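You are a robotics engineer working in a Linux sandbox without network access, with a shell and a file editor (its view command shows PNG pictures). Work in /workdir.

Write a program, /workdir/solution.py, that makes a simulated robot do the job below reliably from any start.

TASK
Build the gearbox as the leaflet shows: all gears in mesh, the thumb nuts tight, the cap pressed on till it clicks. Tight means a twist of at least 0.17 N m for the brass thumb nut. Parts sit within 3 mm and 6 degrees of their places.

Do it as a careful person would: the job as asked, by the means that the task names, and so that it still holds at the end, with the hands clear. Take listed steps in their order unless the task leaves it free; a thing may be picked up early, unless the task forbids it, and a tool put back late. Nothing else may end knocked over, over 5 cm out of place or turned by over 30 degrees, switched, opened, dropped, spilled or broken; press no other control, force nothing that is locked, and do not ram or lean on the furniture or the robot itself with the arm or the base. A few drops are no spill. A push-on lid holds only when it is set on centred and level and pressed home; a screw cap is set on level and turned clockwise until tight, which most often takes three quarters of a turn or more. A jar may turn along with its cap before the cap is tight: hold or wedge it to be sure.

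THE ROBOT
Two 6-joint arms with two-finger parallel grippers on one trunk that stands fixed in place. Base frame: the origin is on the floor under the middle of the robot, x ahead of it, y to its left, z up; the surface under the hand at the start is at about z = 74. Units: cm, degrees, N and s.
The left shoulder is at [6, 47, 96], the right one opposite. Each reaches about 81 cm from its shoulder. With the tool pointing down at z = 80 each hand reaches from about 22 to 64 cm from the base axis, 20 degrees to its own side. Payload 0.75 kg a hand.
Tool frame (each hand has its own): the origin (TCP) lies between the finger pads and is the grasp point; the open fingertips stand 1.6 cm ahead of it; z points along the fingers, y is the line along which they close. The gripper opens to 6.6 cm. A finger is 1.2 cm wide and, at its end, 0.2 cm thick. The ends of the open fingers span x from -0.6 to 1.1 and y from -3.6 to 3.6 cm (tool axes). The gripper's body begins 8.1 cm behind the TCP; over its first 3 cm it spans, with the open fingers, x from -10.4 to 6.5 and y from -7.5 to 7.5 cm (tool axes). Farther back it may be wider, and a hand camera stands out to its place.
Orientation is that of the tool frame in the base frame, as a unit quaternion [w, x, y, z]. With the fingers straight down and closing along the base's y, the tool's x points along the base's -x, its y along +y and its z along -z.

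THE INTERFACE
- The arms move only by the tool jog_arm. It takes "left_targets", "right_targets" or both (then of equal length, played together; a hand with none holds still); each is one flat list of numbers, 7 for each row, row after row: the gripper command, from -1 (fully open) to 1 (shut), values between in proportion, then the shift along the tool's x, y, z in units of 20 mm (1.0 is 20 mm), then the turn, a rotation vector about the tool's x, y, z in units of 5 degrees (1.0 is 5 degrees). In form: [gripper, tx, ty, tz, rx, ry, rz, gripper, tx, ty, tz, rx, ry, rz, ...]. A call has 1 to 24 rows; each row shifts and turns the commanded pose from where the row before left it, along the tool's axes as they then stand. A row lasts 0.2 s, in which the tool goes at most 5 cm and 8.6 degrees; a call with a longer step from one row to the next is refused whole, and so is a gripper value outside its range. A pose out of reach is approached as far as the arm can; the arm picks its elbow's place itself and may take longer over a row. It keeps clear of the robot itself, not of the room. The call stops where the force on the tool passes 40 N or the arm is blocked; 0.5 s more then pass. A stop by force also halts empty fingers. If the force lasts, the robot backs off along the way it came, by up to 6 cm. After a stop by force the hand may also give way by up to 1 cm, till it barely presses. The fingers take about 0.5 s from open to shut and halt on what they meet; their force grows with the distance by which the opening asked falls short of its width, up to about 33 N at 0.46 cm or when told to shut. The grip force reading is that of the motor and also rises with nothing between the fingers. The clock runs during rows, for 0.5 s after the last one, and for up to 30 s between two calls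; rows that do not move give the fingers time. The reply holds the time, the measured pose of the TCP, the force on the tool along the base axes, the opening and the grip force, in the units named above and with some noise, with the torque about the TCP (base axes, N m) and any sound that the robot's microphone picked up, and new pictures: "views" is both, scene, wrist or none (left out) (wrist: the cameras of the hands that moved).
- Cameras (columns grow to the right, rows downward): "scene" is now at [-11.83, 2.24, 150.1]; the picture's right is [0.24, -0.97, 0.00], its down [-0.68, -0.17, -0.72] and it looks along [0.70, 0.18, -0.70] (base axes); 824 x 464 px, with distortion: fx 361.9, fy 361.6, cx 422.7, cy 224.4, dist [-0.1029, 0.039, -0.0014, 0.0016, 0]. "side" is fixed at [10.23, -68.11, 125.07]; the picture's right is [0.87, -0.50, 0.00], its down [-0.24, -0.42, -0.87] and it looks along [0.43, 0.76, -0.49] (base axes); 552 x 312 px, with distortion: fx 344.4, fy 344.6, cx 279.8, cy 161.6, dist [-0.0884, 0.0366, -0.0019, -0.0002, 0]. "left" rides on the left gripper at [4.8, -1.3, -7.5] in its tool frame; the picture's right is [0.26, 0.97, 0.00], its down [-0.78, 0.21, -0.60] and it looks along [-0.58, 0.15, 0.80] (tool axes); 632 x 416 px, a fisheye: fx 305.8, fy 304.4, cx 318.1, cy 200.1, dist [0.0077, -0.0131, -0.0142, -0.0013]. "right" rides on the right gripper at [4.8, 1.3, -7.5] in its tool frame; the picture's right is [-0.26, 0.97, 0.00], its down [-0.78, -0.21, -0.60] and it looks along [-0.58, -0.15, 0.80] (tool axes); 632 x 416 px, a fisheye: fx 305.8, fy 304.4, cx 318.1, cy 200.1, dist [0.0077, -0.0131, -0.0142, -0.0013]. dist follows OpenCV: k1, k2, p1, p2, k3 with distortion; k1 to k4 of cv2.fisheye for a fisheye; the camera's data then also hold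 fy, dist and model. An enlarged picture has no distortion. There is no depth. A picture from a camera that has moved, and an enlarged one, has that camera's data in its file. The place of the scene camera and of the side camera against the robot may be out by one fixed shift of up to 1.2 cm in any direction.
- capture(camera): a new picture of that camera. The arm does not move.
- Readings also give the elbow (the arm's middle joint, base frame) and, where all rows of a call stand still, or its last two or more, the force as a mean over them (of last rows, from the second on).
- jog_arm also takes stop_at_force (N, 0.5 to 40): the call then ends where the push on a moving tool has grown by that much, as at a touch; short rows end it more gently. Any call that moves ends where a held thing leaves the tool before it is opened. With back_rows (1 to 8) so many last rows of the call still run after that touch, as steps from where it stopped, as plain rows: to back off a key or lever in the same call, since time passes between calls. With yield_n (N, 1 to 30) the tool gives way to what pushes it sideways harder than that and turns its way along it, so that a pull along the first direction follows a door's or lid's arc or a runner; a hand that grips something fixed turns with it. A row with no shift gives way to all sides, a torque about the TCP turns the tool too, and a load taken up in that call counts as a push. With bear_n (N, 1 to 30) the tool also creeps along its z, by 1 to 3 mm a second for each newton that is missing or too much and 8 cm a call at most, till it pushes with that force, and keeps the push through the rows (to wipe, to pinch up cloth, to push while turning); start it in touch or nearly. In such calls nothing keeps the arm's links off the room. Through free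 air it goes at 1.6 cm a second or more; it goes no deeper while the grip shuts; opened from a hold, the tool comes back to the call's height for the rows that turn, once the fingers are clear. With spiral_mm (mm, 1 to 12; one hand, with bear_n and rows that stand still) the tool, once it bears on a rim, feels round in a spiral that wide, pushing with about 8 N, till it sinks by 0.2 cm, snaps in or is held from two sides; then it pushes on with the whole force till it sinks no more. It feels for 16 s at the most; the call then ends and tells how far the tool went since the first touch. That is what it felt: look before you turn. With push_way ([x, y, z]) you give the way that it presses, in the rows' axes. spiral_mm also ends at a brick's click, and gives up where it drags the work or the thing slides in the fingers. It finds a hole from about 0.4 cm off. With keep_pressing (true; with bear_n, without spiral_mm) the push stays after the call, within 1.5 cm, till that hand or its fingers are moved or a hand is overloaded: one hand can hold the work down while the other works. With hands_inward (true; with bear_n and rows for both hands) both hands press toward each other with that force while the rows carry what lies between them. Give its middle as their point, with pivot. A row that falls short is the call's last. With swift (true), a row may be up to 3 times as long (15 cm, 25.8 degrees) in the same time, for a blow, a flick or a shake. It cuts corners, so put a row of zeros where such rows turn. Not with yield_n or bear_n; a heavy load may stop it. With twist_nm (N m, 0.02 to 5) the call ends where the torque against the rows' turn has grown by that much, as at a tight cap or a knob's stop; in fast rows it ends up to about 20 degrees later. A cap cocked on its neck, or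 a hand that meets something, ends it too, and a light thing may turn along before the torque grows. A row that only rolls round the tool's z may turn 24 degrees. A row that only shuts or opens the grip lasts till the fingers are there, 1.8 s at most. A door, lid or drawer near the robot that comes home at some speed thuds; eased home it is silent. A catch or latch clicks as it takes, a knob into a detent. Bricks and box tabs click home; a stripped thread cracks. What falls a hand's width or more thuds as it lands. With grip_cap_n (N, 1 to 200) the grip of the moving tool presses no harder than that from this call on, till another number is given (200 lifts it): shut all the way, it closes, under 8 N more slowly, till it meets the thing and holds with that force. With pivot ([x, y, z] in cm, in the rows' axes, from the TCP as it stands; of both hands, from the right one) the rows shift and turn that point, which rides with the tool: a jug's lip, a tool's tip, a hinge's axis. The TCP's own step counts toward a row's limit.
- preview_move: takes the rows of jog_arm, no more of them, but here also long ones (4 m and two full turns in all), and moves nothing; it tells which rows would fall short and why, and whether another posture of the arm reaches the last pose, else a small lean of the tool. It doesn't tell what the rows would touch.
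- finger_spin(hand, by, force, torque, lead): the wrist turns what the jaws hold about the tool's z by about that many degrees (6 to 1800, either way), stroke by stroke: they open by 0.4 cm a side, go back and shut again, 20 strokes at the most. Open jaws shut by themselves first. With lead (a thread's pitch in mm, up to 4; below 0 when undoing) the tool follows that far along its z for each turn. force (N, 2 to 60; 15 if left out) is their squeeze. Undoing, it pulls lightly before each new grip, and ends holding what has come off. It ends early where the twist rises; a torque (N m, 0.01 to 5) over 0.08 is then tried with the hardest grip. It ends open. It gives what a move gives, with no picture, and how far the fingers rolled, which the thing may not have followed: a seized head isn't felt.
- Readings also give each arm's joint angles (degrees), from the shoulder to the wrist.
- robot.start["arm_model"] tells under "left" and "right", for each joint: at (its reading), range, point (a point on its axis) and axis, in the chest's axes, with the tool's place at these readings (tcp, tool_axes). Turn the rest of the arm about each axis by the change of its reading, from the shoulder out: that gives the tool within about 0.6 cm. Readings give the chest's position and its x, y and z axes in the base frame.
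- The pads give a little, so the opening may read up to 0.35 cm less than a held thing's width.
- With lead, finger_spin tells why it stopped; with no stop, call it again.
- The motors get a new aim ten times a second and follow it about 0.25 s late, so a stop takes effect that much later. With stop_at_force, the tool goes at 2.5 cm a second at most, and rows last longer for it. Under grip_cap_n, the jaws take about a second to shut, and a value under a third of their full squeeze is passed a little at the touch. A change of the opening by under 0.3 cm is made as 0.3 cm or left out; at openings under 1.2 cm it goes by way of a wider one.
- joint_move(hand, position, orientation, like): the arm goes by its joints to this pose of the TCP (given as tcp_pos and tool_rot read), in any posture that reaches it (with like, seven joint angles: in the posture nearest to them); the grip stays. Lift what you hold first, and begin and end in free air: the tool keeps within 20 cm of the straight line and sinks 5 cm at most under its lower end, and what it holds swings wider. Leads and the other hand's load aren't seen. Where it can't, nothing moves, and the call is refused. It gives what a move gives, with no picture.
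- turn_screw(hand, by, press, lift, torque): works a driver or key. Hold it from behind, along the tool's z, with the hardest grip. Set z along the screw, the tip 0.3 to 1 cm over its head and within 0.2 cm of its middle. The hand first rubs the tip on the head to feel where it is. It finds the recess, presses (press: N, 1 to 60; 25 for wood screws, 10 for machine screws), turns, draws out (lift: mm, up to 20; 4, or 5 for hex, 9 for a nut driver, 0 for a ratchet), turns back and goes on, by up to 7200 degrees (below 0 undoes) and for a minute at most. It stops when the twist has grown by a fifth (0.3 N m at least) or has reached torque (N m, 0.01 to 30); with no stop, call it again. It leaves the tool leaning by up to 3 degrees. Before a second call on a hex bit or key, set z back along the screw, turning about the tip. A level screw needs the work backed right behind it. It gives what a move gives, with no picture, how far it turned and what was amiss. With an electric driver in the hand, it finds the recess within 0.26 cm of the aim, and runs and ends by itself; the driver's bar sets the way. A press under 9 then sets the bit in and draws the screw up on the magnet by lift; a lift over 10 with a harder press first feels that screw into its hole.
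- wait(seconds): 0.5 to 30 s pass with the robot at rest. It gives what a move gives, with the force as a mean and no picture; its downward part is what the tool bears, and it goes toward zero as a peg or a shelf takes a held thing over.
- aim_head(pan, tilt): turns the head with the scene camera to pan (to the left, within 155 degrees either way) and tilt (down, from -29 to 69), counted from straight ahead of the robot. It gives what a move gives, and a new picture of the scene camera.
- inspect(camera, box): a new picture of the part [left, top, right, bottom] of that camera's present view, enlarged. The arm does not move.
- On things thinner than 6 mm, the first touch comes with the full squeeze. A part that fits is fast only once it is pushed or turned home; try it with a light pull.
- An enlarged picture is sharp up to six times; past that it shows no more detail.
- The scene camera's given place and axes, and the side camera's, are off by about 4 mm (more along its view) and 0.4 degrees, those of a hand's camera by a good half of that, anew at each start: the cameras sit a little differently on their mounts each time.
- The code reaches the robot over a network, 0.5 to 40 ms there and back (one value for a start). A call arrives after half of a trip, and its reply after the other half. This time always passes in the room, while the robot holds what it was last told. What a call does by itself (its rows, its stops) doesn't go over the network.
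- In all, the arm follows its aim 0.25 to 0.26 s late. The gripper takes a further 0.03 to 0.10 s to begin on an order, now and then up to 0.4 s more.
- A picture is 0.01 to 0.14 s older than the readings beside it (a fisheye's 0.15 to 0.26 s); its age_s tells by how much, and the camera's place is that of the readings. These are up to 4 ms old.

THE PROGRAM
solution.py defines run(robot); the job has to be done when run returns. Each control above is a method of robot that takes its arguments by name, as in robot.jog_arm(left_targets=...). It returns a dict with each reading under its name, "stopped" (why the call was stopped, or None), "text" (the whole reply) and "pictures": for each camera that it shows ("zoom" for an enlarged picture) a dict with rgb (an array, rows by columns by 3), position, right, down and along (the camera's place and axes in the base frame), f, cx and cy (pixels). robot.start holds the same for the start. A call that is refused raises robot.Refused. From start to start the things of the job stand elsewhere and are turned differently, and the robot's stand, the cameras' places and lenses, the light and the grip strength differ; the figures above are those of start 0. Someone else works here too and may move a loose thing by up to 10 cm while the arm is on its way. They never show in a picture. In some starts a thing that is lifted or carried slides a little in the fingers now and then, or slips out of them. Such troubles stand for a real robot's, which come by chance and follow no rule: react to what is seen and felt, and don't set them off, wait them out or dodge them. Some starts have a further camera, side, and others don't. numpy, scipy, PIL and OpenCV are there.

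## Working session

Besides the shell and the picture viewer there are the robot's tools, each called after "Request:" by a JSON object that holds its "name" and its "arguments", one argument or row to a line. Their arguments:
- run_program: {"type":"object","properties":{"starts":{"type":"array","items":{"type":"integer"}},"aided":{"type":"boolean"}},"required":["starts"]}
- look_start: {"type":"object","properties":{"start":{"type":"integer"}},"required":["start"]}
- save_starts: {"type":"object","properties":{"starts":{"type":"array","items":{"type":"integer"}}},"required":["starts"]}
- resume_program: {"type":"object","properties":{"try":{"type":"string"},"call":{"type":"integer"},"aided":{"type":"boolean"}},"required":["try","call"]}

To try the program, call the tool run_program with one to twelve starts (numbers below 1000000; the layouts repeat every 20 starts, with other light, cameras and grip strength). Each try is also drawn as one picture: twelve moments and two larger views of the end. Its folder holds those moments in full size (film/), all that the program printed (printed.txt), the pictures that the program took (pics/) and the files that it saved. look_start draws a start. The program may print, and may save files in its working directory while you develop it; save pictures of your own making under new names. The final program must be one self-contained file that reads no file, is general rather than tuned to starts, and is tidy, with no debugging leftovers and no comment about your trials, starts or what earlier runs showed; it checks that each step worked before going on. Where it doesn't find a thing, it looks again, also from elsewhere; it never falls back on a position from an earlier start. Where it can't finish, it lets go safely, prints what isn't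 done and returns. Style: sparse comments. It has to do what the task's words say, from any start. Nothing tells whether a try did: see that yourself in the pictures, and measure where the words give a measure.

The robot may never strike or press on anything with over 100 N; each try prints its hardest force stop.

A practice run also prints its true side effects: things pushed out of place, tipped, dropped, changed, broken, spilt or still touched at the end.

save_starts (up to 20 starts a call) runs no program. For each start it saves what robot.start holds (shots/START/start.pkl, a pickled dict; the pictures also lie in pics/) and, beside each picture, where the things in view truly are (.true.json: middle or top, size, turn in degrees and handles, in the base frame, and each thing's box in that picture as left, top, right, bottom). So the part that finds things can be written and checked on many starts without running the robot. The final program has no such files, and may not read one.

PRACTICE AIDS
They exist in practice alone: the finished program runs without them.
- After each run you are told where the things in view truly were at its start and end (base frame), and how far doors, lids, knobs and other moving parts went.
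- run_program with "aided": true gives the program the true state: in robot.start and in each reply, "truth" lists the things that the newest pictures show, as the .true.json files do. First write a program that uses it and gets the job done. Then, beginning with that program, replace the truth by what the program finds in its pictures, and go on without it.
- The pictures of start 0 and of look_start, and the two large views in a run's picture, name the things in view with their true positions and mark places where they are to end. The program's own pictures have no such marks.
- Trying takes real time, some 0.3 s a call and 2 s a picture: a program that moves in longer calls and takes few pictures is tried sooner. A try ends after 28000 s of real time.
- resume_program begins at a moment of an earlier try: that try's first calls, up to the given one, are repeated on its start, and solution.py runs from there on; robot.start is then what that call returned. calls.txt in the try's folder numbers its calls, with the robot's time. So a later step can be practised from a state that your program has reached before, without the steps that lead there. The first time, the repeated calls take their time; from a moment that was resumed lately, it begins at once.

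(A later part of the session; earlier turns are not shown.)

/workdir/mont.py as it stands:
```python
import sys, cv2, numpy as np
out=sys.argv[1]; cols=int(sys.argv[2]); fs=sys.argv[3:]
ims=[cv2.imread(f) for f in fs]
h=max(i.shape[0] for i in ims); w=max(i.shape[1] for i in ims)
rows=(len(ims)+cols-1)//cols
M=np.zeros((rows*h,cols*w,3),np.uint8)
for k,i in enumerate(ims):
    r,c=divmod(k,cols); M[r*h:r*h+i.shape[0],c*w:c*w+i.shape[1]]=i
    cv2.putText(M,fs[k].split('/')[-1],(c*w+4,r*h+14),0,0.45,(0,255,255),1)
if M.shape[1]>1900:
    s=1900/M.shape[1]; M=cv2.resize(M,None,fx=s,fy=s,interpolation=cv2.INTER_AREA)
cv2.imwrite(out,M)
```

```bash
cd /workdir; sed -n 291,560p src/h_job.py; nproc
```

```text
        return part.place[2] - seat[2, 3]

    def way_in(self, helper, arm, stud):
        """How the free hand gets onto the ring: the cost, a pose outside, the pose there and the other's stroke."""
        options = []
        for spot in apply(self.rig.base, np.c_[repeated(polar(5.95, np.array([60, 80, 100, 120])), 3), np.full(12, 2.4)]):
            for way in helper.azimuth(spot) + np.arange(-75, 76, 15) if norm(spot - stud) > 6.5 else []:
                for lean, roll in product((30, 38, 46, 54), range(-150, 151, 30)):
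                    touch = pose(spot, tool_down(way, lean)) @ pose(yaw=roll)
                    touch = touch @ pose(-leading_corner(touch))
                    low = min(apply(touch, solid.corners)[:, 2].min() for solid in PALM) - self.table
                    back = pose(7 * Z + 5 * (spot - stud) / norm(spot - stud)) @ touch
                    options.append((max(3 - low, 0) ** 2 + lean / 40, back, touch))
        best = (np.inf, None, None, None)
        for length in (167, 143, 119, 95):
            stroke = (-160, length - 160) if arm.side == 'left' else (160 - length, 160)
            points = np.vstack([self.obstacles(), sweep(arm, stud, stroke)])
            for cost, back, touch in options:
                cost += (167 - length) / 70
                for T in (pose(0.5 * Z) @ touch, pose(2 * Z) @ touch, back):
                    cost += self.strain(helper, T, 0, points) if cost < best[0] else 0
                if cost < best[0]:
                    best = cost, back, touch, stroke
        return best

    def steady(self, helper, back, touch):
        """Holds the base down with the free hand."""
        helper.grip, corner = 1.0, leading_corner(touch)
        self.travel(helper, back)
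        helper.line_up(touch, corner, 0.12, 0.7)
        helper.dip(touch, corner, 0.15, 0)
        if helper.lower(pose(-0.6 * Z) @ touch, corner, 9, 0.3) < 0.1:
            raise Setback('the free hand missed the ring')

    def run_down(self, arm, stroke, due, level, twist):
        """Turns the nut stroke by stroke, gently toward the end, until it resists. Gives the turn that is still due."""
        while due > -720:
            arm.regrip(stroke[0], NUT_GAP)
            sunk = level - arm.tool[2, 3]
            if abs(arm.gap - WIDTHS['nut']) > 0.35 or sunk > 0.55:
                raise Setback('the fingers lost the nut')
            try:
                arm.jog(arm.roll_rows(stroke[1], 23.9 if due > 520 else 8), twist_nm=twist)
            except Setback as stop:
                if 'torque' not in str(stop):
                    raise
                return due - (arm.q[5] * arm.chain.hand_of_roll - stroke[0])
            due -= np.ptp(stroke)
            log(' stroke', due, arm.gap, arm.reply[arm.side + '_wrist_torque'][2], arm.tool[:3, 3], arm.reply[arm.partner.side + '_contact_force'])  #dbg
            if abs(sunk) > 0.15:
                arm.shift(np.clip(sunk, -0.25, 0.25) * Z)
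        return due

    def wring(self, arm):
        """Turns the nut on in small steps until it is well tight. Gives the twist that it bore."""
        idle, torques = np.mean([arm.creep(2) for _ in range(4)]), [0]
        arm.shut()
        for _ in range(15):
            torques.append(arm.creep(3) - idle)
            twist = np.mean(sorted(torques)[-2:])
            if twist > TIGHT + 0.08 or twist > max(TIGHT + 0.04, torques[-1] + 0.08):
                break
        log(' twist', idle, np.array(torques), arm.gap, arm.reply[arm.side + '_finger_force'], arm.tool[:3, 3], arm.reply[arm.partner.side + '_contact_force'])  #dbg
        gripped = abs(arm.gap - WIDTHS['nut']) < 0.35
        arm.open(NUT_GAP)
        if not gripped:
            raise Setback('the fingers lost the nut')
        return twist

    def access(self, nut, seat):
        """The cost, the hand that turns, the one that holds, the latter's two poses and the stroke."""
        stud, points, options = (self.rig.base @ seat)[:3, 3], self.obstacles(nut), []
        for arm, helper in (self.arms, self.arms[::-1]):
            cost = self.strain(arm, pose(stud + (0.7 + TIP) * Z, tool_down(arm.azimuth(stud))), NUT_GAP, points)
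            if cost < 10:
                more, *way = self.way_in(helper, arm, stud)
                options.append((cost + more, arm, helper, *way))
        return min(options, key=cheapest, default=[np.inf] * 6)

    def tighten(self, nut, seat):
        """Screws a nut home with one hand while the other holds the base."""
        cost, arm, helper, back, touch, stroke = self.access(nut, seat)
        if cost > 22:
            self.place_base(anew=True)
            raise Setback('the hands could not get at the nut')
        log('STEADY', cost, arm.side, stroke, apply(touch, PINCH), tilt_of(-touch), helper.chain.wrist(touch))  #dbg
        planned, lift = self.rig.base, max(nut.place[2] - seat[2, 3], 0)
        stud = (planned @ seat)[:3, 3]
        around = pose(stud + (max(lift + 0.2, 0.7) + TIP) * Z, tool_down(arm.azimuth(stud))) @ pose(-0.1 * X)
        self.use(arm)
        arm.grip = 1 - (NUT_GAP + 0.5) / 3.3
        self.travel(arm, pose(4.5 * Z) @ around)
        self.see_base(arm)
        moved = self.rig.base @ inv(planned)
        self.take(arm, moved @ around, WIDTHS['nut'], 1.6)
        arm.relax()
        arm.regrip(np.mean(stroke), NUT_GAP)
        self.steady(helper, moved @ back, moved @ touch)
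        pressing, due = helper.command, lift / PITCH * 360
        for tried in range(6):
            if tried or lift > 0.05:
                due = self.run_down(arm, stroke, due, (moved @ around)[2, 3], 0.09 + 0.015 * tried) - 45
            arm.open(NUT_GAP)
            if arm.tool[2, 3] - TIP < stud[2] + 0.45:
                arm.move(pose(0.5 * Z) @ arm.tool)
            helper.send([pressing])
            arm.jog(arm.roll_rows(np.mean(stroke) - 30))
            twist = self.wring(arm)
            if twist > TIGHT + 0.04 or due < -720:
                break
        helper.relax()
        helper.move(pose(1.5 * Z) @ helper.tool, moved @ back)
        self.travel(helper, self.rest_pose(helper))
        arm.rise(4.5)
        arm.jog(arm.roll_rows(0))
        if self.check(arm, nut, seat) > FITTINGS['nut'].home or twist < TIGHT + 0.04:
            raise Setback('the nut is not tight')
        print(f'nut tightened to {twist:.2f} N m')
        self.withdraw()

    def revisit(self, part):
        """Brings a hand over a part that has been put on the base."""
        there = self.rig.base @ part.T
        plan = self.plan(Part(part.kind, there), [there])
        if plan.arm is None:
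            raise Setback(f'the {part.kind} is out of reach')
        self.use(plan.arm)
        plan.arm.grip = 1 - (plan.width + 1.3) / 3.3
        self.travel(plan.arm, pose(4.5 * Z) @ there @ plan.hand)
        return plan

    def deposit(self, arm, seat):
        self.clicks, self.seat, self.pending = self.heard, seat, Part(self.load.kind, seat)
        self.pending.origin = self.load.origin
        self.seat = self.insert(arm, seat)
        self.pending.T = inv(self.rig.base) @ arm.tool @ arm.held
        self.loose.remove(self.load)
        self.release(arm)

    def retake(self, part, plan):
        """Lifts a part that has not found its seat."""
        self.take(plan.arm, pose(0.2 * Z) @ self.rig.base @ part.T @ plan.hand, plan.width, 1.8)
        self.grasped(plan, Part(part.kind, self.rig.base @ part.T))
        self.load.origin = part.origin
        if not self.draw_back(plan.arm, FITTINGS[part.kind].entry + 2):
            self.release(plan.arm)
            raise Setback(f'the {part.kind} sticks')
        self.loose.append(self.load)

    def fit(self, kind):
        """Puts the next part of a kind on the base, unless one is there already, and brings it home."""
        entered, home = FITTINGS[kind].entered, FITTINGS[kind].home
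        if sum(part.kind == kind for part in self.loose + self.fitted) == COUNTS[kind]:
            self.pending = None
        if norm(self.rig.base[:3, 3] - self.station) > 6:
            self.place_base()
        if self.pending is None:
            if kind in ('cover', 'crank', 'cap'):
                self.see_shaft()
            self.deposit(*self.fetch(kind))
        else:
            plan = self.revisit(self.pending)
            if self.check(plan.arm, self.pending, self.seat) > entered + 0.25:
                self.retake(self.pending, plan)
                self.deposit(plan.arm, self.seat)
        arm, part, seat = self.busy, self.pending, self.seat
        lift = self.check(arm, part, seat)
        if lift > entered + 0.25:
            raise Setback(f'the {kind} is not on its seat')
        if kind == 'nut':
            self.tighten(part, seat)
        else:
            for beyond in (-0.05, 0, 0.1, 0.2, 0.3):
                if lift == np.inf or (self.heard > self.clicks if kind == 'cap' else lift < home):
                    break
                self.press(arm, part, seat, beyond)
                lift = self.check(arm, part, seat)
            if lift > home + 0.08 and not (kind == 'cap' and self.heard > self.clicks):
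                raise Setback(f'the {kind} does not go home')
        self.fitted.append(part)
        self.pending = None

    def ease_over(self, side):
        """Pushes the cap past the middle from that side with the shut fingers, and lets it back slowly."""
        frame, points = pose(FITTINGS['cap'].seat * Z, yaw=side), self.obstacles()
        options = []
        for arm, turn, lean in product(self.arms, (90, -90, 75, -75, 105, -105), LEANS):
            hand = hand_on(pose((2.0, 0, 0.7), yaw=turn), lean)
            cost = self.strain(arm, self.rig.base @ frame @ hand, 0, points) + (lean / 20) ** 2 + 4 * abs(hand[1, 1])
            options.append((cost, arm, hand))
        cost, arm, hand = min(options, key=cheapest)
        if cost > 20:
            raise Setback('the cap is out of reach')
        log('EASE', side, cost, arm.side, tilt_of(-hand))  #dbg
        self.use(arm)
        arm.grip = 1.0
        self.travel(arm, pose(4.5 * Z) @ self.rig.base @ frame @ hand)
        self.see_base(arm)
        frame = self.rig.base @ frame
        arm.line_up(frame @ hand, PINCH, 0.09, 1.3)
        arm.dip(frame @ hand, PINCH, 0.12, -0.05)
        for _ in range(12):
            out, _, up = apply(inv(frame) @ arm.tool, PINCH)
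            more = out + 0.48 * up - 1.42
            log('    ease', more, out, up)  #dbg
            if more < 0.04:
                break
            arm.shift(-min(0.6 * more + 0.03, 0.25) * frame[:3, 0])
        arm.move(pose(Z + 0.4 * frame[:3, 0]) @ arm.tool, pace=0.06)
        log('    left', apply(inv(frame) @ arm.tool, PINCH))  #dbg
        arm.rise(3.5)

    def straighten(self):
        """Sets the shaft upright where it has tipped over within its play."""
        cap, = self.of_kind('cap')
        self.revisit(cap)
        for tried in range(5):
            cap.T = pose(FITTINGS['cap'].seat * Z)
            if self.measure(self.see_base(self.busy), cap) < 0.4:
                raise Setback('the cap is not on its seat')
            truth('cap'); log(' lean', cap.place, norm(cap.place[:2]))  #dbg
            if norm(cap.place[:2]) < 0.15 + 0.015 * tried:
                return
            self.ease_over(bearing_of(cap.place))
        raise Setback('the shaft leans')

    def attempt(self, step, *arguments):
        """Does a step, and after a setback clears the hands, looks anew and tries again."""
        self.shunned = []
        for tried in range(8):
            try:
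                if tried:
                    self.withdraw()
                    if self.head_error is not None:
                        self.survey()
                return step(*arguments)
            except (Setback, self.robot.Refused, ValueError) as setback:
                print('setback:', setback)
                self.shunned += [self.errand] if self.errand else []
                log('SETBACK', setback)  #dbg
        raise Setback('it failed again and again')

    def build(self):
        self.attempt(self.start)
        self.attempt(self.place_base)
        checkpoint(self, 'base')  #dbg
        for kind in STEPS:
            self.attempt(self.fit, kind)
            checkpoint(self, kind)  #dbg
        self.attempt(self.straighten)


def run(robot):
    job = Job(robot)
    try:
        job.build()
        print('the gearbox is built')
    except Exception as reason:
        print(f'not done ({reason}):', ', '.join(STEPS[len(job.fitted):]) or 'setting the shaft upright')
    finally:
        with suppress(Setback, robot.Refused):
            job.withdraw()
2
```

```bash
cd /workdir; cat src/d_arm.py; cat dev.py; cat mk0.sh mkfinal.sh body_fresh.py
```

```text
class Setback(Exception):
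    """A step went wrong and has to be tried afresh."""


def tool_down(yaw, lean=0.0):
    """The tool's axes with the camera looking along `yaw` and the fingers leaning that way."""
    return rot(Z * yaw) @ rot(-Y * lean) @ np.diag([-1.0, 1, -1])


def between(A, B, share):
    return pose(A[:3, 3] + share * (B[:3, 3] - A[:3, 3]), A[:3, :3] @ rot(share * rotvec(inv(A) @ B)))


class Chain:
    """The kinematics of one arm's six moving joints."""
    JOINTS = [0, 1, 3, 4, 5, 6]

    def __init__(self, model, chest):
        self.zero = np.array(model['at'])[self.JOINTS]
        self.range = np.array(model['range'])[self.JOINTS]
        self.points = np.array(model['point'])[self.JOINTS] + chest
        self.axes = np.array([a / np.linalg.norm(a) for a in np.array(model['axis'])[self.JOINTS]])
        self.tool = pose(np.array(model['tcp']) + chest, Rotation.from_matrix(np.array(model['tool_axes']).T).as_matrix())
        self.shoulder = self.points[1]
        self.length = norm(self.points[2] - self.points[1]) + norm(self.points[4] - self.points[2])
        self.hand = norm(self.tool[:3, 3] - self.points[4])
        self.hand_of_roll = np.sign(self.axes[5] @ self.tool[:3, 2])

    def forward(self, q):
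        """The tool's pose, its Jacobian and the places of the joints."""
        R, t, axes, points = np.eye(3), np.zeros(3), [], []
        for axis, point, angle in zip(self.axes, self.points, q - self.zero):
            axes.append(R @ axis)
            points.append(R @ point + t)
            R = R @ rot(axis * angle)
            t = points[-1] - R @ point
        T, axes, points = pose(t, R) @ self.tool, np.array(axes), np.array(points)
        return T, np.vstack([np.radians(np.cross(axes, T[:3, 3] - points)).T, axes.T]), points

    def inverse(self, goal, q):
        for _ in range(40):
            T, J, _ = self.forward(q)
            step = np.linalg.solve(J.T @ J + 1e-5 * np.eye(6), J.T @ difference(goal, T))
            q = q + step * min(1, 15 / (np.abs(step).max() + 1e-9))
            if np.abs(step).max() < 1e-3:
                break
        return q

    def stretch(self, T):
        """How far the wrist is from the shoulder with the tool at T."""
        return norm(T[:3, 3] - self.hand * T[:3, 2] - self.shoulder)

    def wrist(self, T):
        """Roughly how far the wrist is swivelled, bent and rolled with the tool at T."""
        d = T[:3, 3] - self.hand * T[:3, 2] - self.shoulder
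        side = heading(bearing_of(d) + 90)
        forearm = rot(side * np.degrees(np.arccos(min(norm(d) / self.length, 1)))) @ d / norm(d)
        hinge = np.cross(forearm, T[:3, 2])
        hinge /= norm(hinge) + 1e-9
        return np.degrees(np.arccos([hinge @ side, forearm @ T[:3, 2], hinge @ T[:3, 1]]))


class Arm:
    """One arm, steered in joint space against the slack that friction gives each joint."""
    STIFFNESS = np.array([3.75, 3.75, 5.4, 1.5, 1.5, 0.25])
    DRIFT = 0.04

    def __init__(self, robot, side):
        self.robot, self.side = robot, side
        self.chain = Chain(robot.start['arm_model'][side], np.array(robot.start['chest position']))
        self.error = np.zeros(15)
        self.slack = np.array([[-0.15, -1.5, -0.3, -0.25, -0.35, -0.25], [0.15, 0.4, 0.45, 0.25, 0.15, 0.25]])
        self.grip, self.held, self.partner, self.clicks = -1.0, None, None, 0
        self.read(robot.start)
        self.lens = robot.start['pictures'][side]
        self.mount = inv(self.told) @ camera_pose(self.lens)
        self.command = self.q.copy()
        self.sent = self.chain.forward(self.q)[0]

    def read(self, reply):
        self.reply = reply
        self.clicks += any(sound in reply.get('text', '') for sound in ('click', 'snap'))
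        self.gap = reply[self.side + '_finger_gap']
        w, x, y, z = reply[self.side + '_tool_rot']
        self.told = pose(reply[self.side + '_tcp_pos'], Rotation.from_quat([x, y, z, w]).as_matrix())
        q = np.array(reply[self.side + '_joint angles'])[Chain.JOINTS]
        T, J, _ = self.chain.forward(q)
        weight = np.repeat([100, 20], 3)
        self.q = q + np.linalg.lstsq(np.vstack([J * weight[:, None], 25 * np.eye(6)]),
                                     np.r_[difference(self.told, T) * weight, np.zeros(6)], rcond=None)[0]

    @property
    def tool(self):
        return pose(self.error[12:]) @ self.chain.forward(self.q + self.error[:6])[0]

    def camera(self, q, error):
        return pose(error[12:]) @ self.chain.forward(q + error[:6])[0] @ nudge(error[6:12]) @ self.mount

    def look(self, point, radius):
        """An enlarged picture of everything within `radius` of `point`."""
        self.send([self.command])
        T = self.camera(self.q, self.error)
        p = apply(inv(T), point)
        picture = enlarge(self.robot, self.side, self.lens, p / p[2], radius * norm(p) / p[2] ** 2)
        view = View(picture['rgb'], picture['f'], (picture['cx'], picture['cy']), T)
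        view.cover(hand_solids(round(self.gap, 1))[:4], self.tool, 0.12)
        return view

    def azimuth(self, p):
        return bearing_of(p - self.chain.shoulder)

    def distance(self, p):
        return np.linalg.norm(p[..., :2] - self.chain.shoulder[:2], axis=-1)

    def slope(self, p):
        """The way that the shoulder alone raises the point p, for each cm of height."""
        return Z + heading(self.azimuth(p)) * (self.chain.shoulder[2] - p[2]) / self.distance(p)

    def stretch(self, T):
        return self.chain.stretch(pose(-self.error[12:]) @ T)

    def open(self, gap):
        self.grip = float(np.clip(1 - gap / 3.3, -1, 1))
        self.send([self.command])

    def shut(self):
        self.grip = 1.0
        self.send([self.command] * 2)

    def joints_for(self, T, near):
        return self.chain.inverse(pose(-self.error[12:]) @ T, near + self.error[:6]) - self.error[:6]

    def jog(self, rows, **stops):
        """Plays rows. After a stop both arms are commanded to stay where they are."""
        reply = self.robot.jog_arm(views='none', **{self.side + '_targets': np.ravel(rows).tolist()}, **stops)
        self.read(reply)
        if reply['stopped'] or 'out of reach' in reply['text']:
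            for arm in [self, self.partner][:2 if reply['stopped'] else 1]:
                arm.read(reply)
                arm.command = arm.q + arm.slack.mean(0)
                arm.sent = arm.chain.forward(arm.command)[0]
            raise Setback(reply['stopped'] or 'the arm fell short')

    def send(self, commands):
        rows = []
        for q in commands:
            goal, start = self.chain.forward(q)[0], self.sent
            d = offset(inv(start) @ goal)
            count = int(max(norm(d[:3]) / 4.9, norm(d[3:]) / 8.5)) + 1
            for k in range(count):
                T = between(start, goal, (k + 1) / count)
                rows.append(np.r_[self.grip, offset(inv(self.sent) @ T) / np.repeat([2, 5], 3)])
                self.sent = T
        self.command = np.array(commands[-1])
        for k in range(0, len(rows), 24):
            self.jog(rows[k:k + 24])

    def follow(self, path, gain=0.4):
        """Runs through joint targets, leading each joint by its slack, and learns that slack."""
        command, last, run, commands = self.command, self.q, np.zeros(6), []
        for q in path:
            step = np.where(np.abs(q - last) > 0.08, q - last, 0)
            run = np.where(step * run < 0, 0, run) + step
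            command = np.where(step != 0, q + np.where(step > 0, self.slack[1], self.slack[0]), command)
            last = last + step
            commands.append(command)
        self.send(commands)
        for side, sign in enumerate((-1, 1)):
            self.slack[side] += (run * sign > 0.2) * gain * (command - self.q - self.slack[side])

    def move(self, *goals, pace=3.5):
        path, q, start = [], self.q, self.tool
        for goal in goals:
            d = offset(inv(start) @ goal)
            count = int(max(norm(d[:3]) / pace, norm(d[3:]) / 7.5)) + 1
            for k in range(count):
                q = self.joints_for(between(start, goal, (k + 1) / count), q)
                path.append(q)
            start = goal
        self.follow(path)

    def shift(self, d, rows=1):
        goal = pose(d) @ self.sent
        self.send([self.chain.inverse(between(self.sent, goal, (k + 1) / rows), self.command) for k in range(rows)])

    def jump(self, T):
        q = self.joints_for(T, self.q)
        T = self.chain.forward(q)[0]
        x, y, z, w = Rotation.from_matrix(T[:3, :3]).as_quat()
        self.read(self.robot.joint_move(hand=self.side, position=T[:3, 3].tolist(), orientation=[w, x, y, z],
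                                        like=np.insert(q, 2, 0).tolist()))
        self.command, self.sent = q, T

    def give(self):
        """How far the tool yields upward to each newton."""
        return np.degrees(self.chain.forward(self.q)[1][2] ** 2 / self.STIFFNESS).sum() / 100

    def miss(self, point, target):
        """How far beside `target` the shoulder joint alone would lower `point` of the tool, and its height over it."""
        T, J, _ = self.chain.forward(self.q + self.error[:6])
        way = J[:3, 1] + np.cross(np.radians(J[3:, 1]), T[:3, :3] @ point)
        d = target - apply(self.tool, point)
        return d - way * d[2] / way[2], -d[2]

    def line_up(self, goal, point, tolerance, height=1.1):
        """Brings `point` of the tool to rest over the place that it has with the tool at `goal`."""
        target = apply(goal, point) - self.DRIFT * heading(self.azimuth(apply(goal, point)))
        slope = self.slope(target)
        hover = pose(height * slope) @ goal
        for _ in range(4):
            if self.miss(point, target)[1] < height + 0.8:
                self.move(pose(1.5 * Z) @ hover, pace=1.5)
            self.move(hover, pace=min(1.5, 15 * self.give()))
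            for count in range(16):
                miss, over = self.miss(point, target)
                log('   line', miss[:2] * 10, round(over * 10, 1))  #dbg
                if over < 0.06:
                    break
                if over > height + 0.6:
                    self.shift(miss - (over - height) * slope)
                elif norm(miss) < tolerance + 0.006 * count:
                    return
                else:
                    self.shift(miss * min(1, 0.5 + 0.04 / norm(miss)))
            height += 0.2
        raise Setback('the hand does not come to rest in line')

    def over(self, goal, point):
        return (apply(self.tool, point) - apply(goal, point))[2]

    def beside(self, goal, point):
        return norm((apply(self.tool, point) - apply(goal, point))[:2])

    def dip(self, goal, point, spare, beyond):
        """Lowers `point` to within `spare` of its height at `goal` by the shoulder alone, which keeps it in line."""
        middle, play = self.slack.mean(0), 0.2 * np.ptp(self.slack, axis=0)
        command = self.q + np.clip(self.command - self.q, middle - play, middle + play)
        command[1], drop = self.command[1], -self.chain.forward(self.q)[1][2, 1]
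        for _ in range(5):
            over = self.over(goal, point)
            if over < spare:
                break
            most = self.q[1] + self.slack[1, 1] + (over + beyond) / drop + 1.0
            step = min(max(over + beyond, 0.3) / drop, max(most - command[1], 0.1))
            rows = max(int(step * drop / self.give() / 9), 1)
            self.send([command + np.eye(6)[1] * step * (k + 1) / rows for k in range(rows)])
            command[1] += step
        log(' dip', (apply(self.tool, point) - apply(goal, point)) * 10)  #dbg
        return self.over(goal, point)

    def push(self, goal, point, force):
        """Shifts `point` toward its place at `goal`, with each joint wound up for a plumb push of `force` on top."""
        q = self.joints_for(pose(apply(goal, point) - apply(self.tool, point)) @ self.tool, self.q)
        share = np.clip((q - self.q) / 0.4, -1, 1)
        share[1] = 1
        torque = np.degrees(self.chain.forward(q)[1][2]) / 100 * force
        command = q + self.slack.mean(0) + np.ptp(self.slack, axis=0) / 2 * share - torque / self.STIFFNESS
        self.send(np.linspace(self.command, command, 3)[1:])

    def lower(self, goal, point, force, stride=0.6, stray=1.0):
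        """Goes straight down to `goal` or to a click, pushing up to `force` on what resists. Gives how far short it ends."""
        push, step, short, clicks = 0.0, stride, self.over(goal, point), self.clicks
        for _ in range(24):
            if short < 0.08 or self.beside(goal, point) > stray or self.clicks > clicks:
                break
            self.push(pose(max(short - step, -0.1) * Z) @ goal, point, push)
            before, short = short, self.over(goal, point)
            log('   lower', push, (apply(self.tool, point) - apply(goal, point)) * 10, self.reply[self.side + '_contact_force'])  #dbg
            step = stride if before - short > min(0.25, stride / 2) else 0.1
            if before - short < 0.1:
                if push >= force or self.reply[self.side + '_contact_force'][2] > 34:
                    break
                push = min(push + 3, force)
        return short

    def relax(self):
        self.send(np.linspace(self.command, self.q + self.slack.mean(0), 3)[1:])

    def rise(self, height):
        self.move(pose(1.2 * Z) @ self.tool, pose(height * Z) @ self.tool, pace=1.5)

    def roll_rows(self, angle, step=23.9):
        """Rows that turn the last joint alone to `angle`, clockwise as seen along the fingers."""
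        turn = angle - self.command[5] * self.chain.hand_of_roll
        count = int(abs(turn) / step) + 1
        self.sent = self.sent @ pose(yaw=turn)
        self.command = np.r_[self.command[:5], angle * self.chain.hand_of_roll]
        return [[self.grip, 0, 0, 0, 0, 0, turn / count / 5]] * count

    def regrip(self, angle, gap):
        """Opens, rolls to `angle` and shuts."""
        self.grip, still = 1 - gap / 3.3, [0] * 6
        self.jog([[self.grip] + still] + self.roll_rows(angle) + [[self.grip] + still, [1.0] + still])
        self.grip = 1.0

    def creep(self, turn):
        """Rolls on a little and gives the torque."""
        self.jog(self.roll_rows(self.command[5] * self.chain.hand_of_roll + turn))
        return self.reply[self.side + '_wrist_torque'][2]
import pickle, json, glob, sys, os, time
for f in [f[9:] for f in sorted(glob.glob('/workdir/src/*.py'))]: exec(open('/workdir/'+f).read())
np.set_printoptions(suppress=True,linewidth=200,precision=2)
def loadpic(f):
    if f.endswith('.pkl'): p=pickle.load(open(f,'rb'))[0]
    else:
        p=json.load(open(f[:-4]+'.json')); p['rgb']=cv2.imread(f)[:,:,::-1].copy()
    return View(p['rgb'],p['f'],(p['cx'],p['cy']),camera_pose(p))
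def darkmask(v):
    m=np.uint8(cv2.GaussianBlur(v.rgb,(0,0),2).max(2)<48)
    m=cv2.morphologyEx(m,cv2.MORPH_OPEN,np.ones((9,9),np.uint8))
    n,l,st,_=cv2.connectedComponentsWithStats(m)
    for i in range(1,n):
        if st[i,4]>8000: v.masked|=np.uint8(l==i)
    v.masked=cv2.dilate(v.masked,np.ones((15,15),np.uint8))
def draw(v,parts,T,others=(),im=None,s=1,col=None):
    if im is None: im=cv2.resize(v.rgb[:,:,::-1],None,fx=s,fy=s,interpolation=cv2.INTER_CUBIC).copy()
    P,D=v.visible(parts,T,others)
    if len(P)==0: return im
    uv,n=v.normals(P,D,T); m,st=v.nearest_edges(uv,n,2)
    for (u,w),a,b in zip(uv,m,st):
        cv2.circle(im,(int(((u+.5)*s-.5)*16),int(((w+.5)*s-.5)*16)),16,col or ((0,255,0) if abs(a)<1 and b>.4 else (255,0,255)),-1,cv2.LINE_AA,4)
    return im
def tile(ims,cols,out,maxw=1900):
    h=max(i.shape[0] for i in ims); w=max(i.shape[1] for i in ims); rows=(len(ims)+cols-1)//cols
    M=np.zeros((rows*h,cols*w,3),np.uint8)
    for k,i in enumerate(ims):
        r,c=divmod(k,cols); M[r*h:r*h+i.shape[0],c*w:c*w+i.shape[1]]=i
    if M.shape[1]>maxw: M=cv2.resize(M,None,fx=maxw/M.shape[1],fy=maxw/M.shape[1],interpolation=cv2.INTER_AREA)
    cv2.imwrite(out,M)
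KIND={'gearbox base':'base','skate bearing':'bearing','ring gear':'ring','planet gear':'planet','sun gear':'sun','three-armed cover':'cover','hand crank':'crank','brass thumb nut':'nut','shaft cap':'cap'}
def true_pose(t):
    k=KIND[t['name']]; p=np.r_[t['centre'][:2],t['foot_top_z'][0]]
    if k=='base': p=p+1.4*heading(t['yaw'])
    if k=='crank': p=p-2.25*heading(t['yaw'])
    if k=='cover': return k,pose(p-1.3*heading(t['yaw']-90),yaw=t['yaw']-90)
    return k,pose(p,yaw=t['yaw'])
I4=np.eye(4)
def loadpk(f):
    d,T=pickle.load(open(f,'rb')); v=View(cv2.imdecode(d['rgb'],1),d['f'],d['centre'],d['T'])
    v.masked=np.unpackbits(d['masked'])[:v.masked.size].reshape(v.masked.shape); return v,T
def assembly_at(run,call):
    cps=[f for f in sorted(glob.glob(run+'/cp_*.pkl')) if int(os.path.basename(f)[3:7])<call]
    if not cps: return alone('base'),[]
    st=pickle.load(open(cps[-1],'rb')); return alone('base')+[(SHAPES[k],T) for k,T in st['fitted']],[k for k,T in st['fitted']]
cat src/*.py dbg.py body.py > solution.py
cat src/*.py | grep -v '#dbg$' > solution.py
python3 -m py_compile solution.py && python3 lint.py
_run=run
def final(robot):
    robot.aim_head(pan=0,tilt=55)
    for t in DBG['truth'] or []: log('  END',t['name'],t['centre'],t['yaw'],'tilt',t['tilt'],t['foot_top_z'])
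def run(robot):
    robot=Spy(robot)
    if robot.start['t']<1:
        try: _run(robot)
        except Exception:
            import traceback; log('CRASH',traceback.format_exc()); print('CRASH',traceback.format_exc()[-200:])
        return final(robot)
```

```bash
cd /workdir; cp bak/solution_053.py solution.py; ls runs/055_start102/s runs/055_start105/s | grep fallen | grep jpg | tr '\n' ' '; ls runs/055_start10*/pano*; python3 mont.py /tmp/m1.png 3 runs/055_start102/s/0076_fallen_sun.jpg runs/055_start105/s/0075_fallen_sun.jpg runs/055_start105/s/0087_fallen_sun.jpg runs/055_start105/s/0095_fallen_crank.jpg runs/055_start105/s/0098_fallen_crank.jpg runs/055_start102/s/0356_fallen_planet.jpg runs/055_start105/s/0343_fallen_planet.jpg runs/055_start102/s/0261_fallen_nut.jpg runs/055_start105/s/0210_fallen_nut.jpg
```

```text
0051_fallen_sun.jpg 0054_fallen_sun.jpg 0076_fallen_sun.jpg 0084_fallen_crank.jpg 0087_fallen_crank.jpg 0110_fallen_crank.jpg 0122_fallen_crank.jpg 0126_fallen_crank.jpg 0141_fallen_crank.jpg 0145_fallen_cap.jpg 0148_fallen_cap.jpg 0172_fallen_cap.jpg 0175_fallen_cap.jpg 0199_fallen_cap.jpg 0211_fallen_cap.jpg 0214_fallen_nut.jpg 0218_fallen_nut.jpg 0241_fallen_nut.jpg 0245_fallen_nut.jpg 0261_fallen_nut.jpg 0273_fallen_nut.jpg 0276_fallen_nut.jpg 0300_fallen_nut.jpg 0304_fallen_nut.jpg 0328_fallen_nut.jpg 0331_fallen_planet.jpg 0335_fallen_planet.jpg 0356_fallen_planet.jpg 0364_fallen_nut.jpg 0367_fallen_nut.jpg 0389_fallen_nut.jpg 0401_fallen_nut.jpg 0404_fallen_nut.jpg 0426_fallen_nut.jpg 0051_fallen_sun.jpg 0054_fallen_sun.jpg 0075_fallen_sun.jpg 0087_fallen_sun.jpg 0095_fallen_crank.jpg 0098_fallen_crank.jpg 0106_fallen_cap.jpg 0109_fallen_cap.jpg 0132_fallen_cap.jpg 0135_fallen_cap.jpg 0152_fallen_cap.jpg 0164_fallen_cap.jpg 0168_fallen_nut.jpg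 0172_fallen_nut.jpg 0192_fallen_nut.jpg 0195_fallen_nut.jpg 0210_fallen_nut.jpg 0222_fallen_nut.jpg 0225_fallen_nut.jpg 0249_fallen_nut.jpg 0252_fallen_nut.jpg 0276_fallen_nut.jpg 0279_fallen_planet.jpg 0282_fallen_planet.jpg 0305_fallen_planet.jpg 0317_fallen_planet.jpg 0320_fallen_planet.jpg 0343_fallen_planet.jpg 0351_fallen_nut.jpg 0354_fallen_nut.jpg 0374_fallen_nut.jpg 0386_fallen_nut.jpg 0389_fallen_nut.jpg 0411_fallen_nut.jpg runs/055_start102/pano_1_crank.pk
runs/055_start102/pano_2_cap.pk
runs/055_start102/pano_3_nut.pk
runs/055_start102/pano_5_nut.pk
runs/055_start105/pano_0_sun.pk
runs/055_start105/pano_2_cap.pk
runs/055_start105/pano_3_nut.pk
runs/055_start105/pano_4_planet.pk
runs/055_start105/pano_5_nut.pk
```

View /tmp/m1.png

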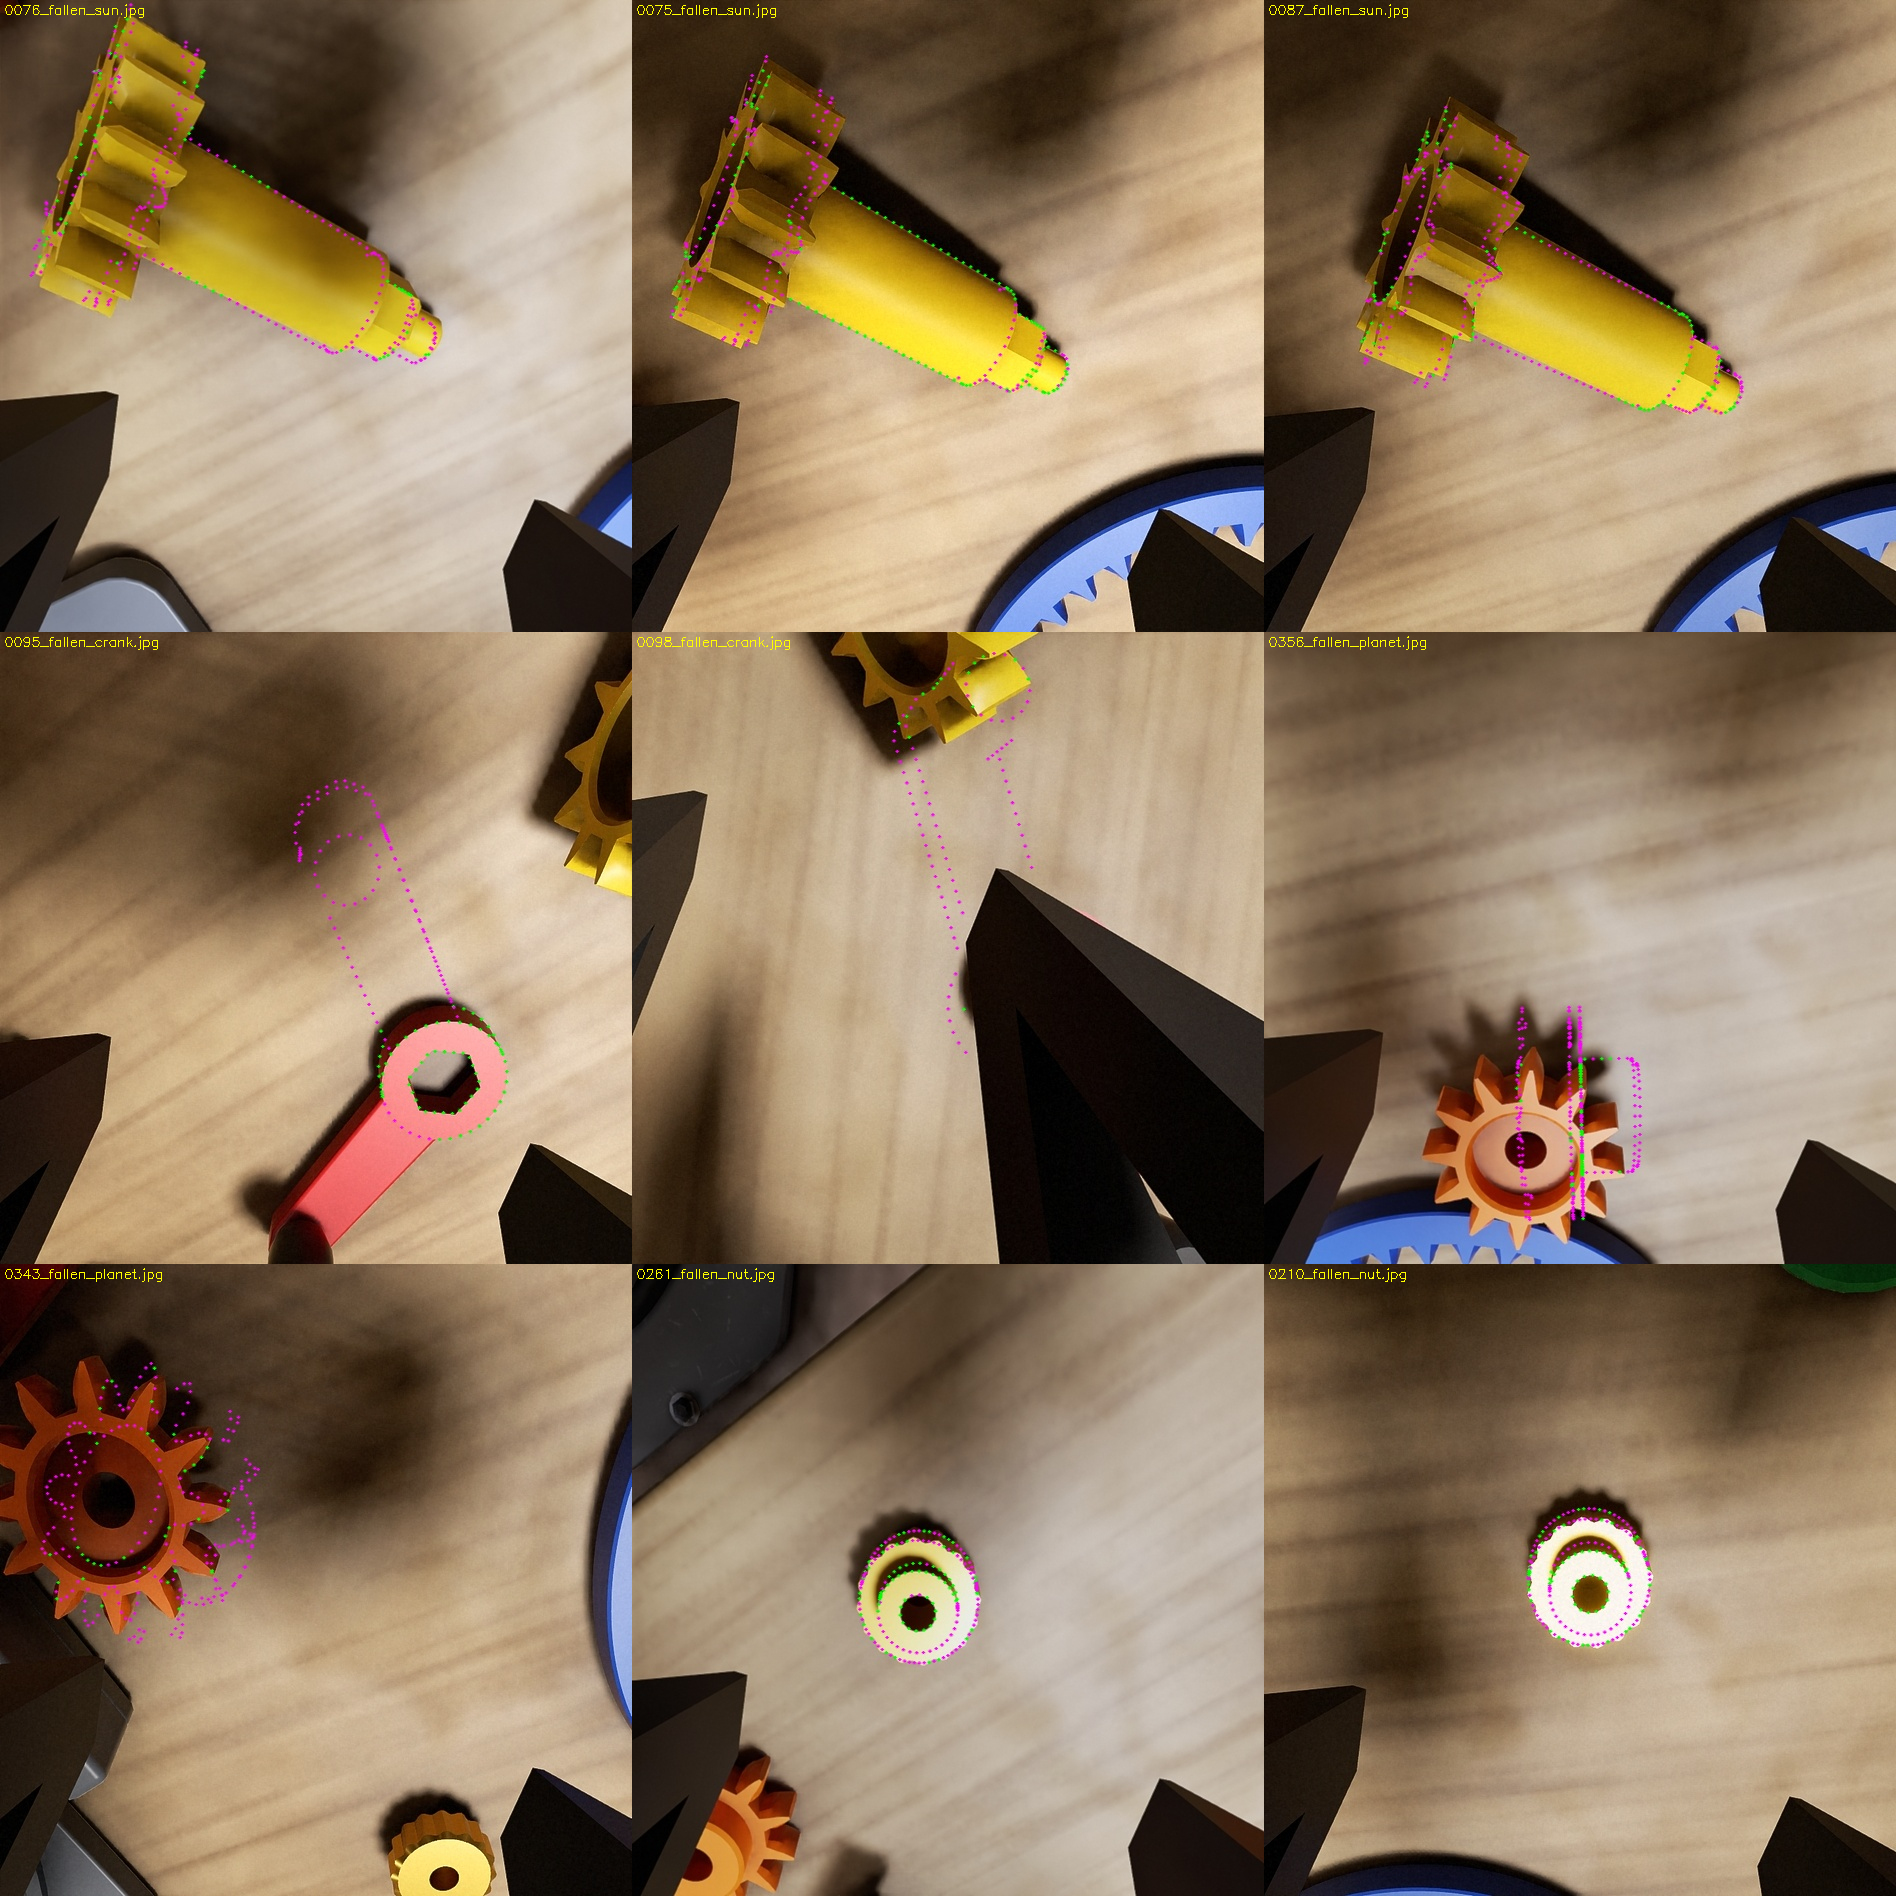

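```bash
cd /workdir; python3 mont.py /tmp/m1.png 3 runs/055_start102/s/0145_fallen_cap.jpg runs/055_start102/s/0172_fallen_cap.jpg runs/055_start102/s/0175_fallen_cap.jpg runs/055_start105/s/0132_fallen_cap.jpg runs/055_start105/s/0135_fallen_cap.jpg runs/055_start105/s/0152_fallen_cap.jpg runs/055_start105/s/0305_fallen_planet.jpg runs/055_start105/s/0192_fallen_nut.jpg runs/055_start102/s/0110_fallen_crank.jpg
```

```text
(no output)
```

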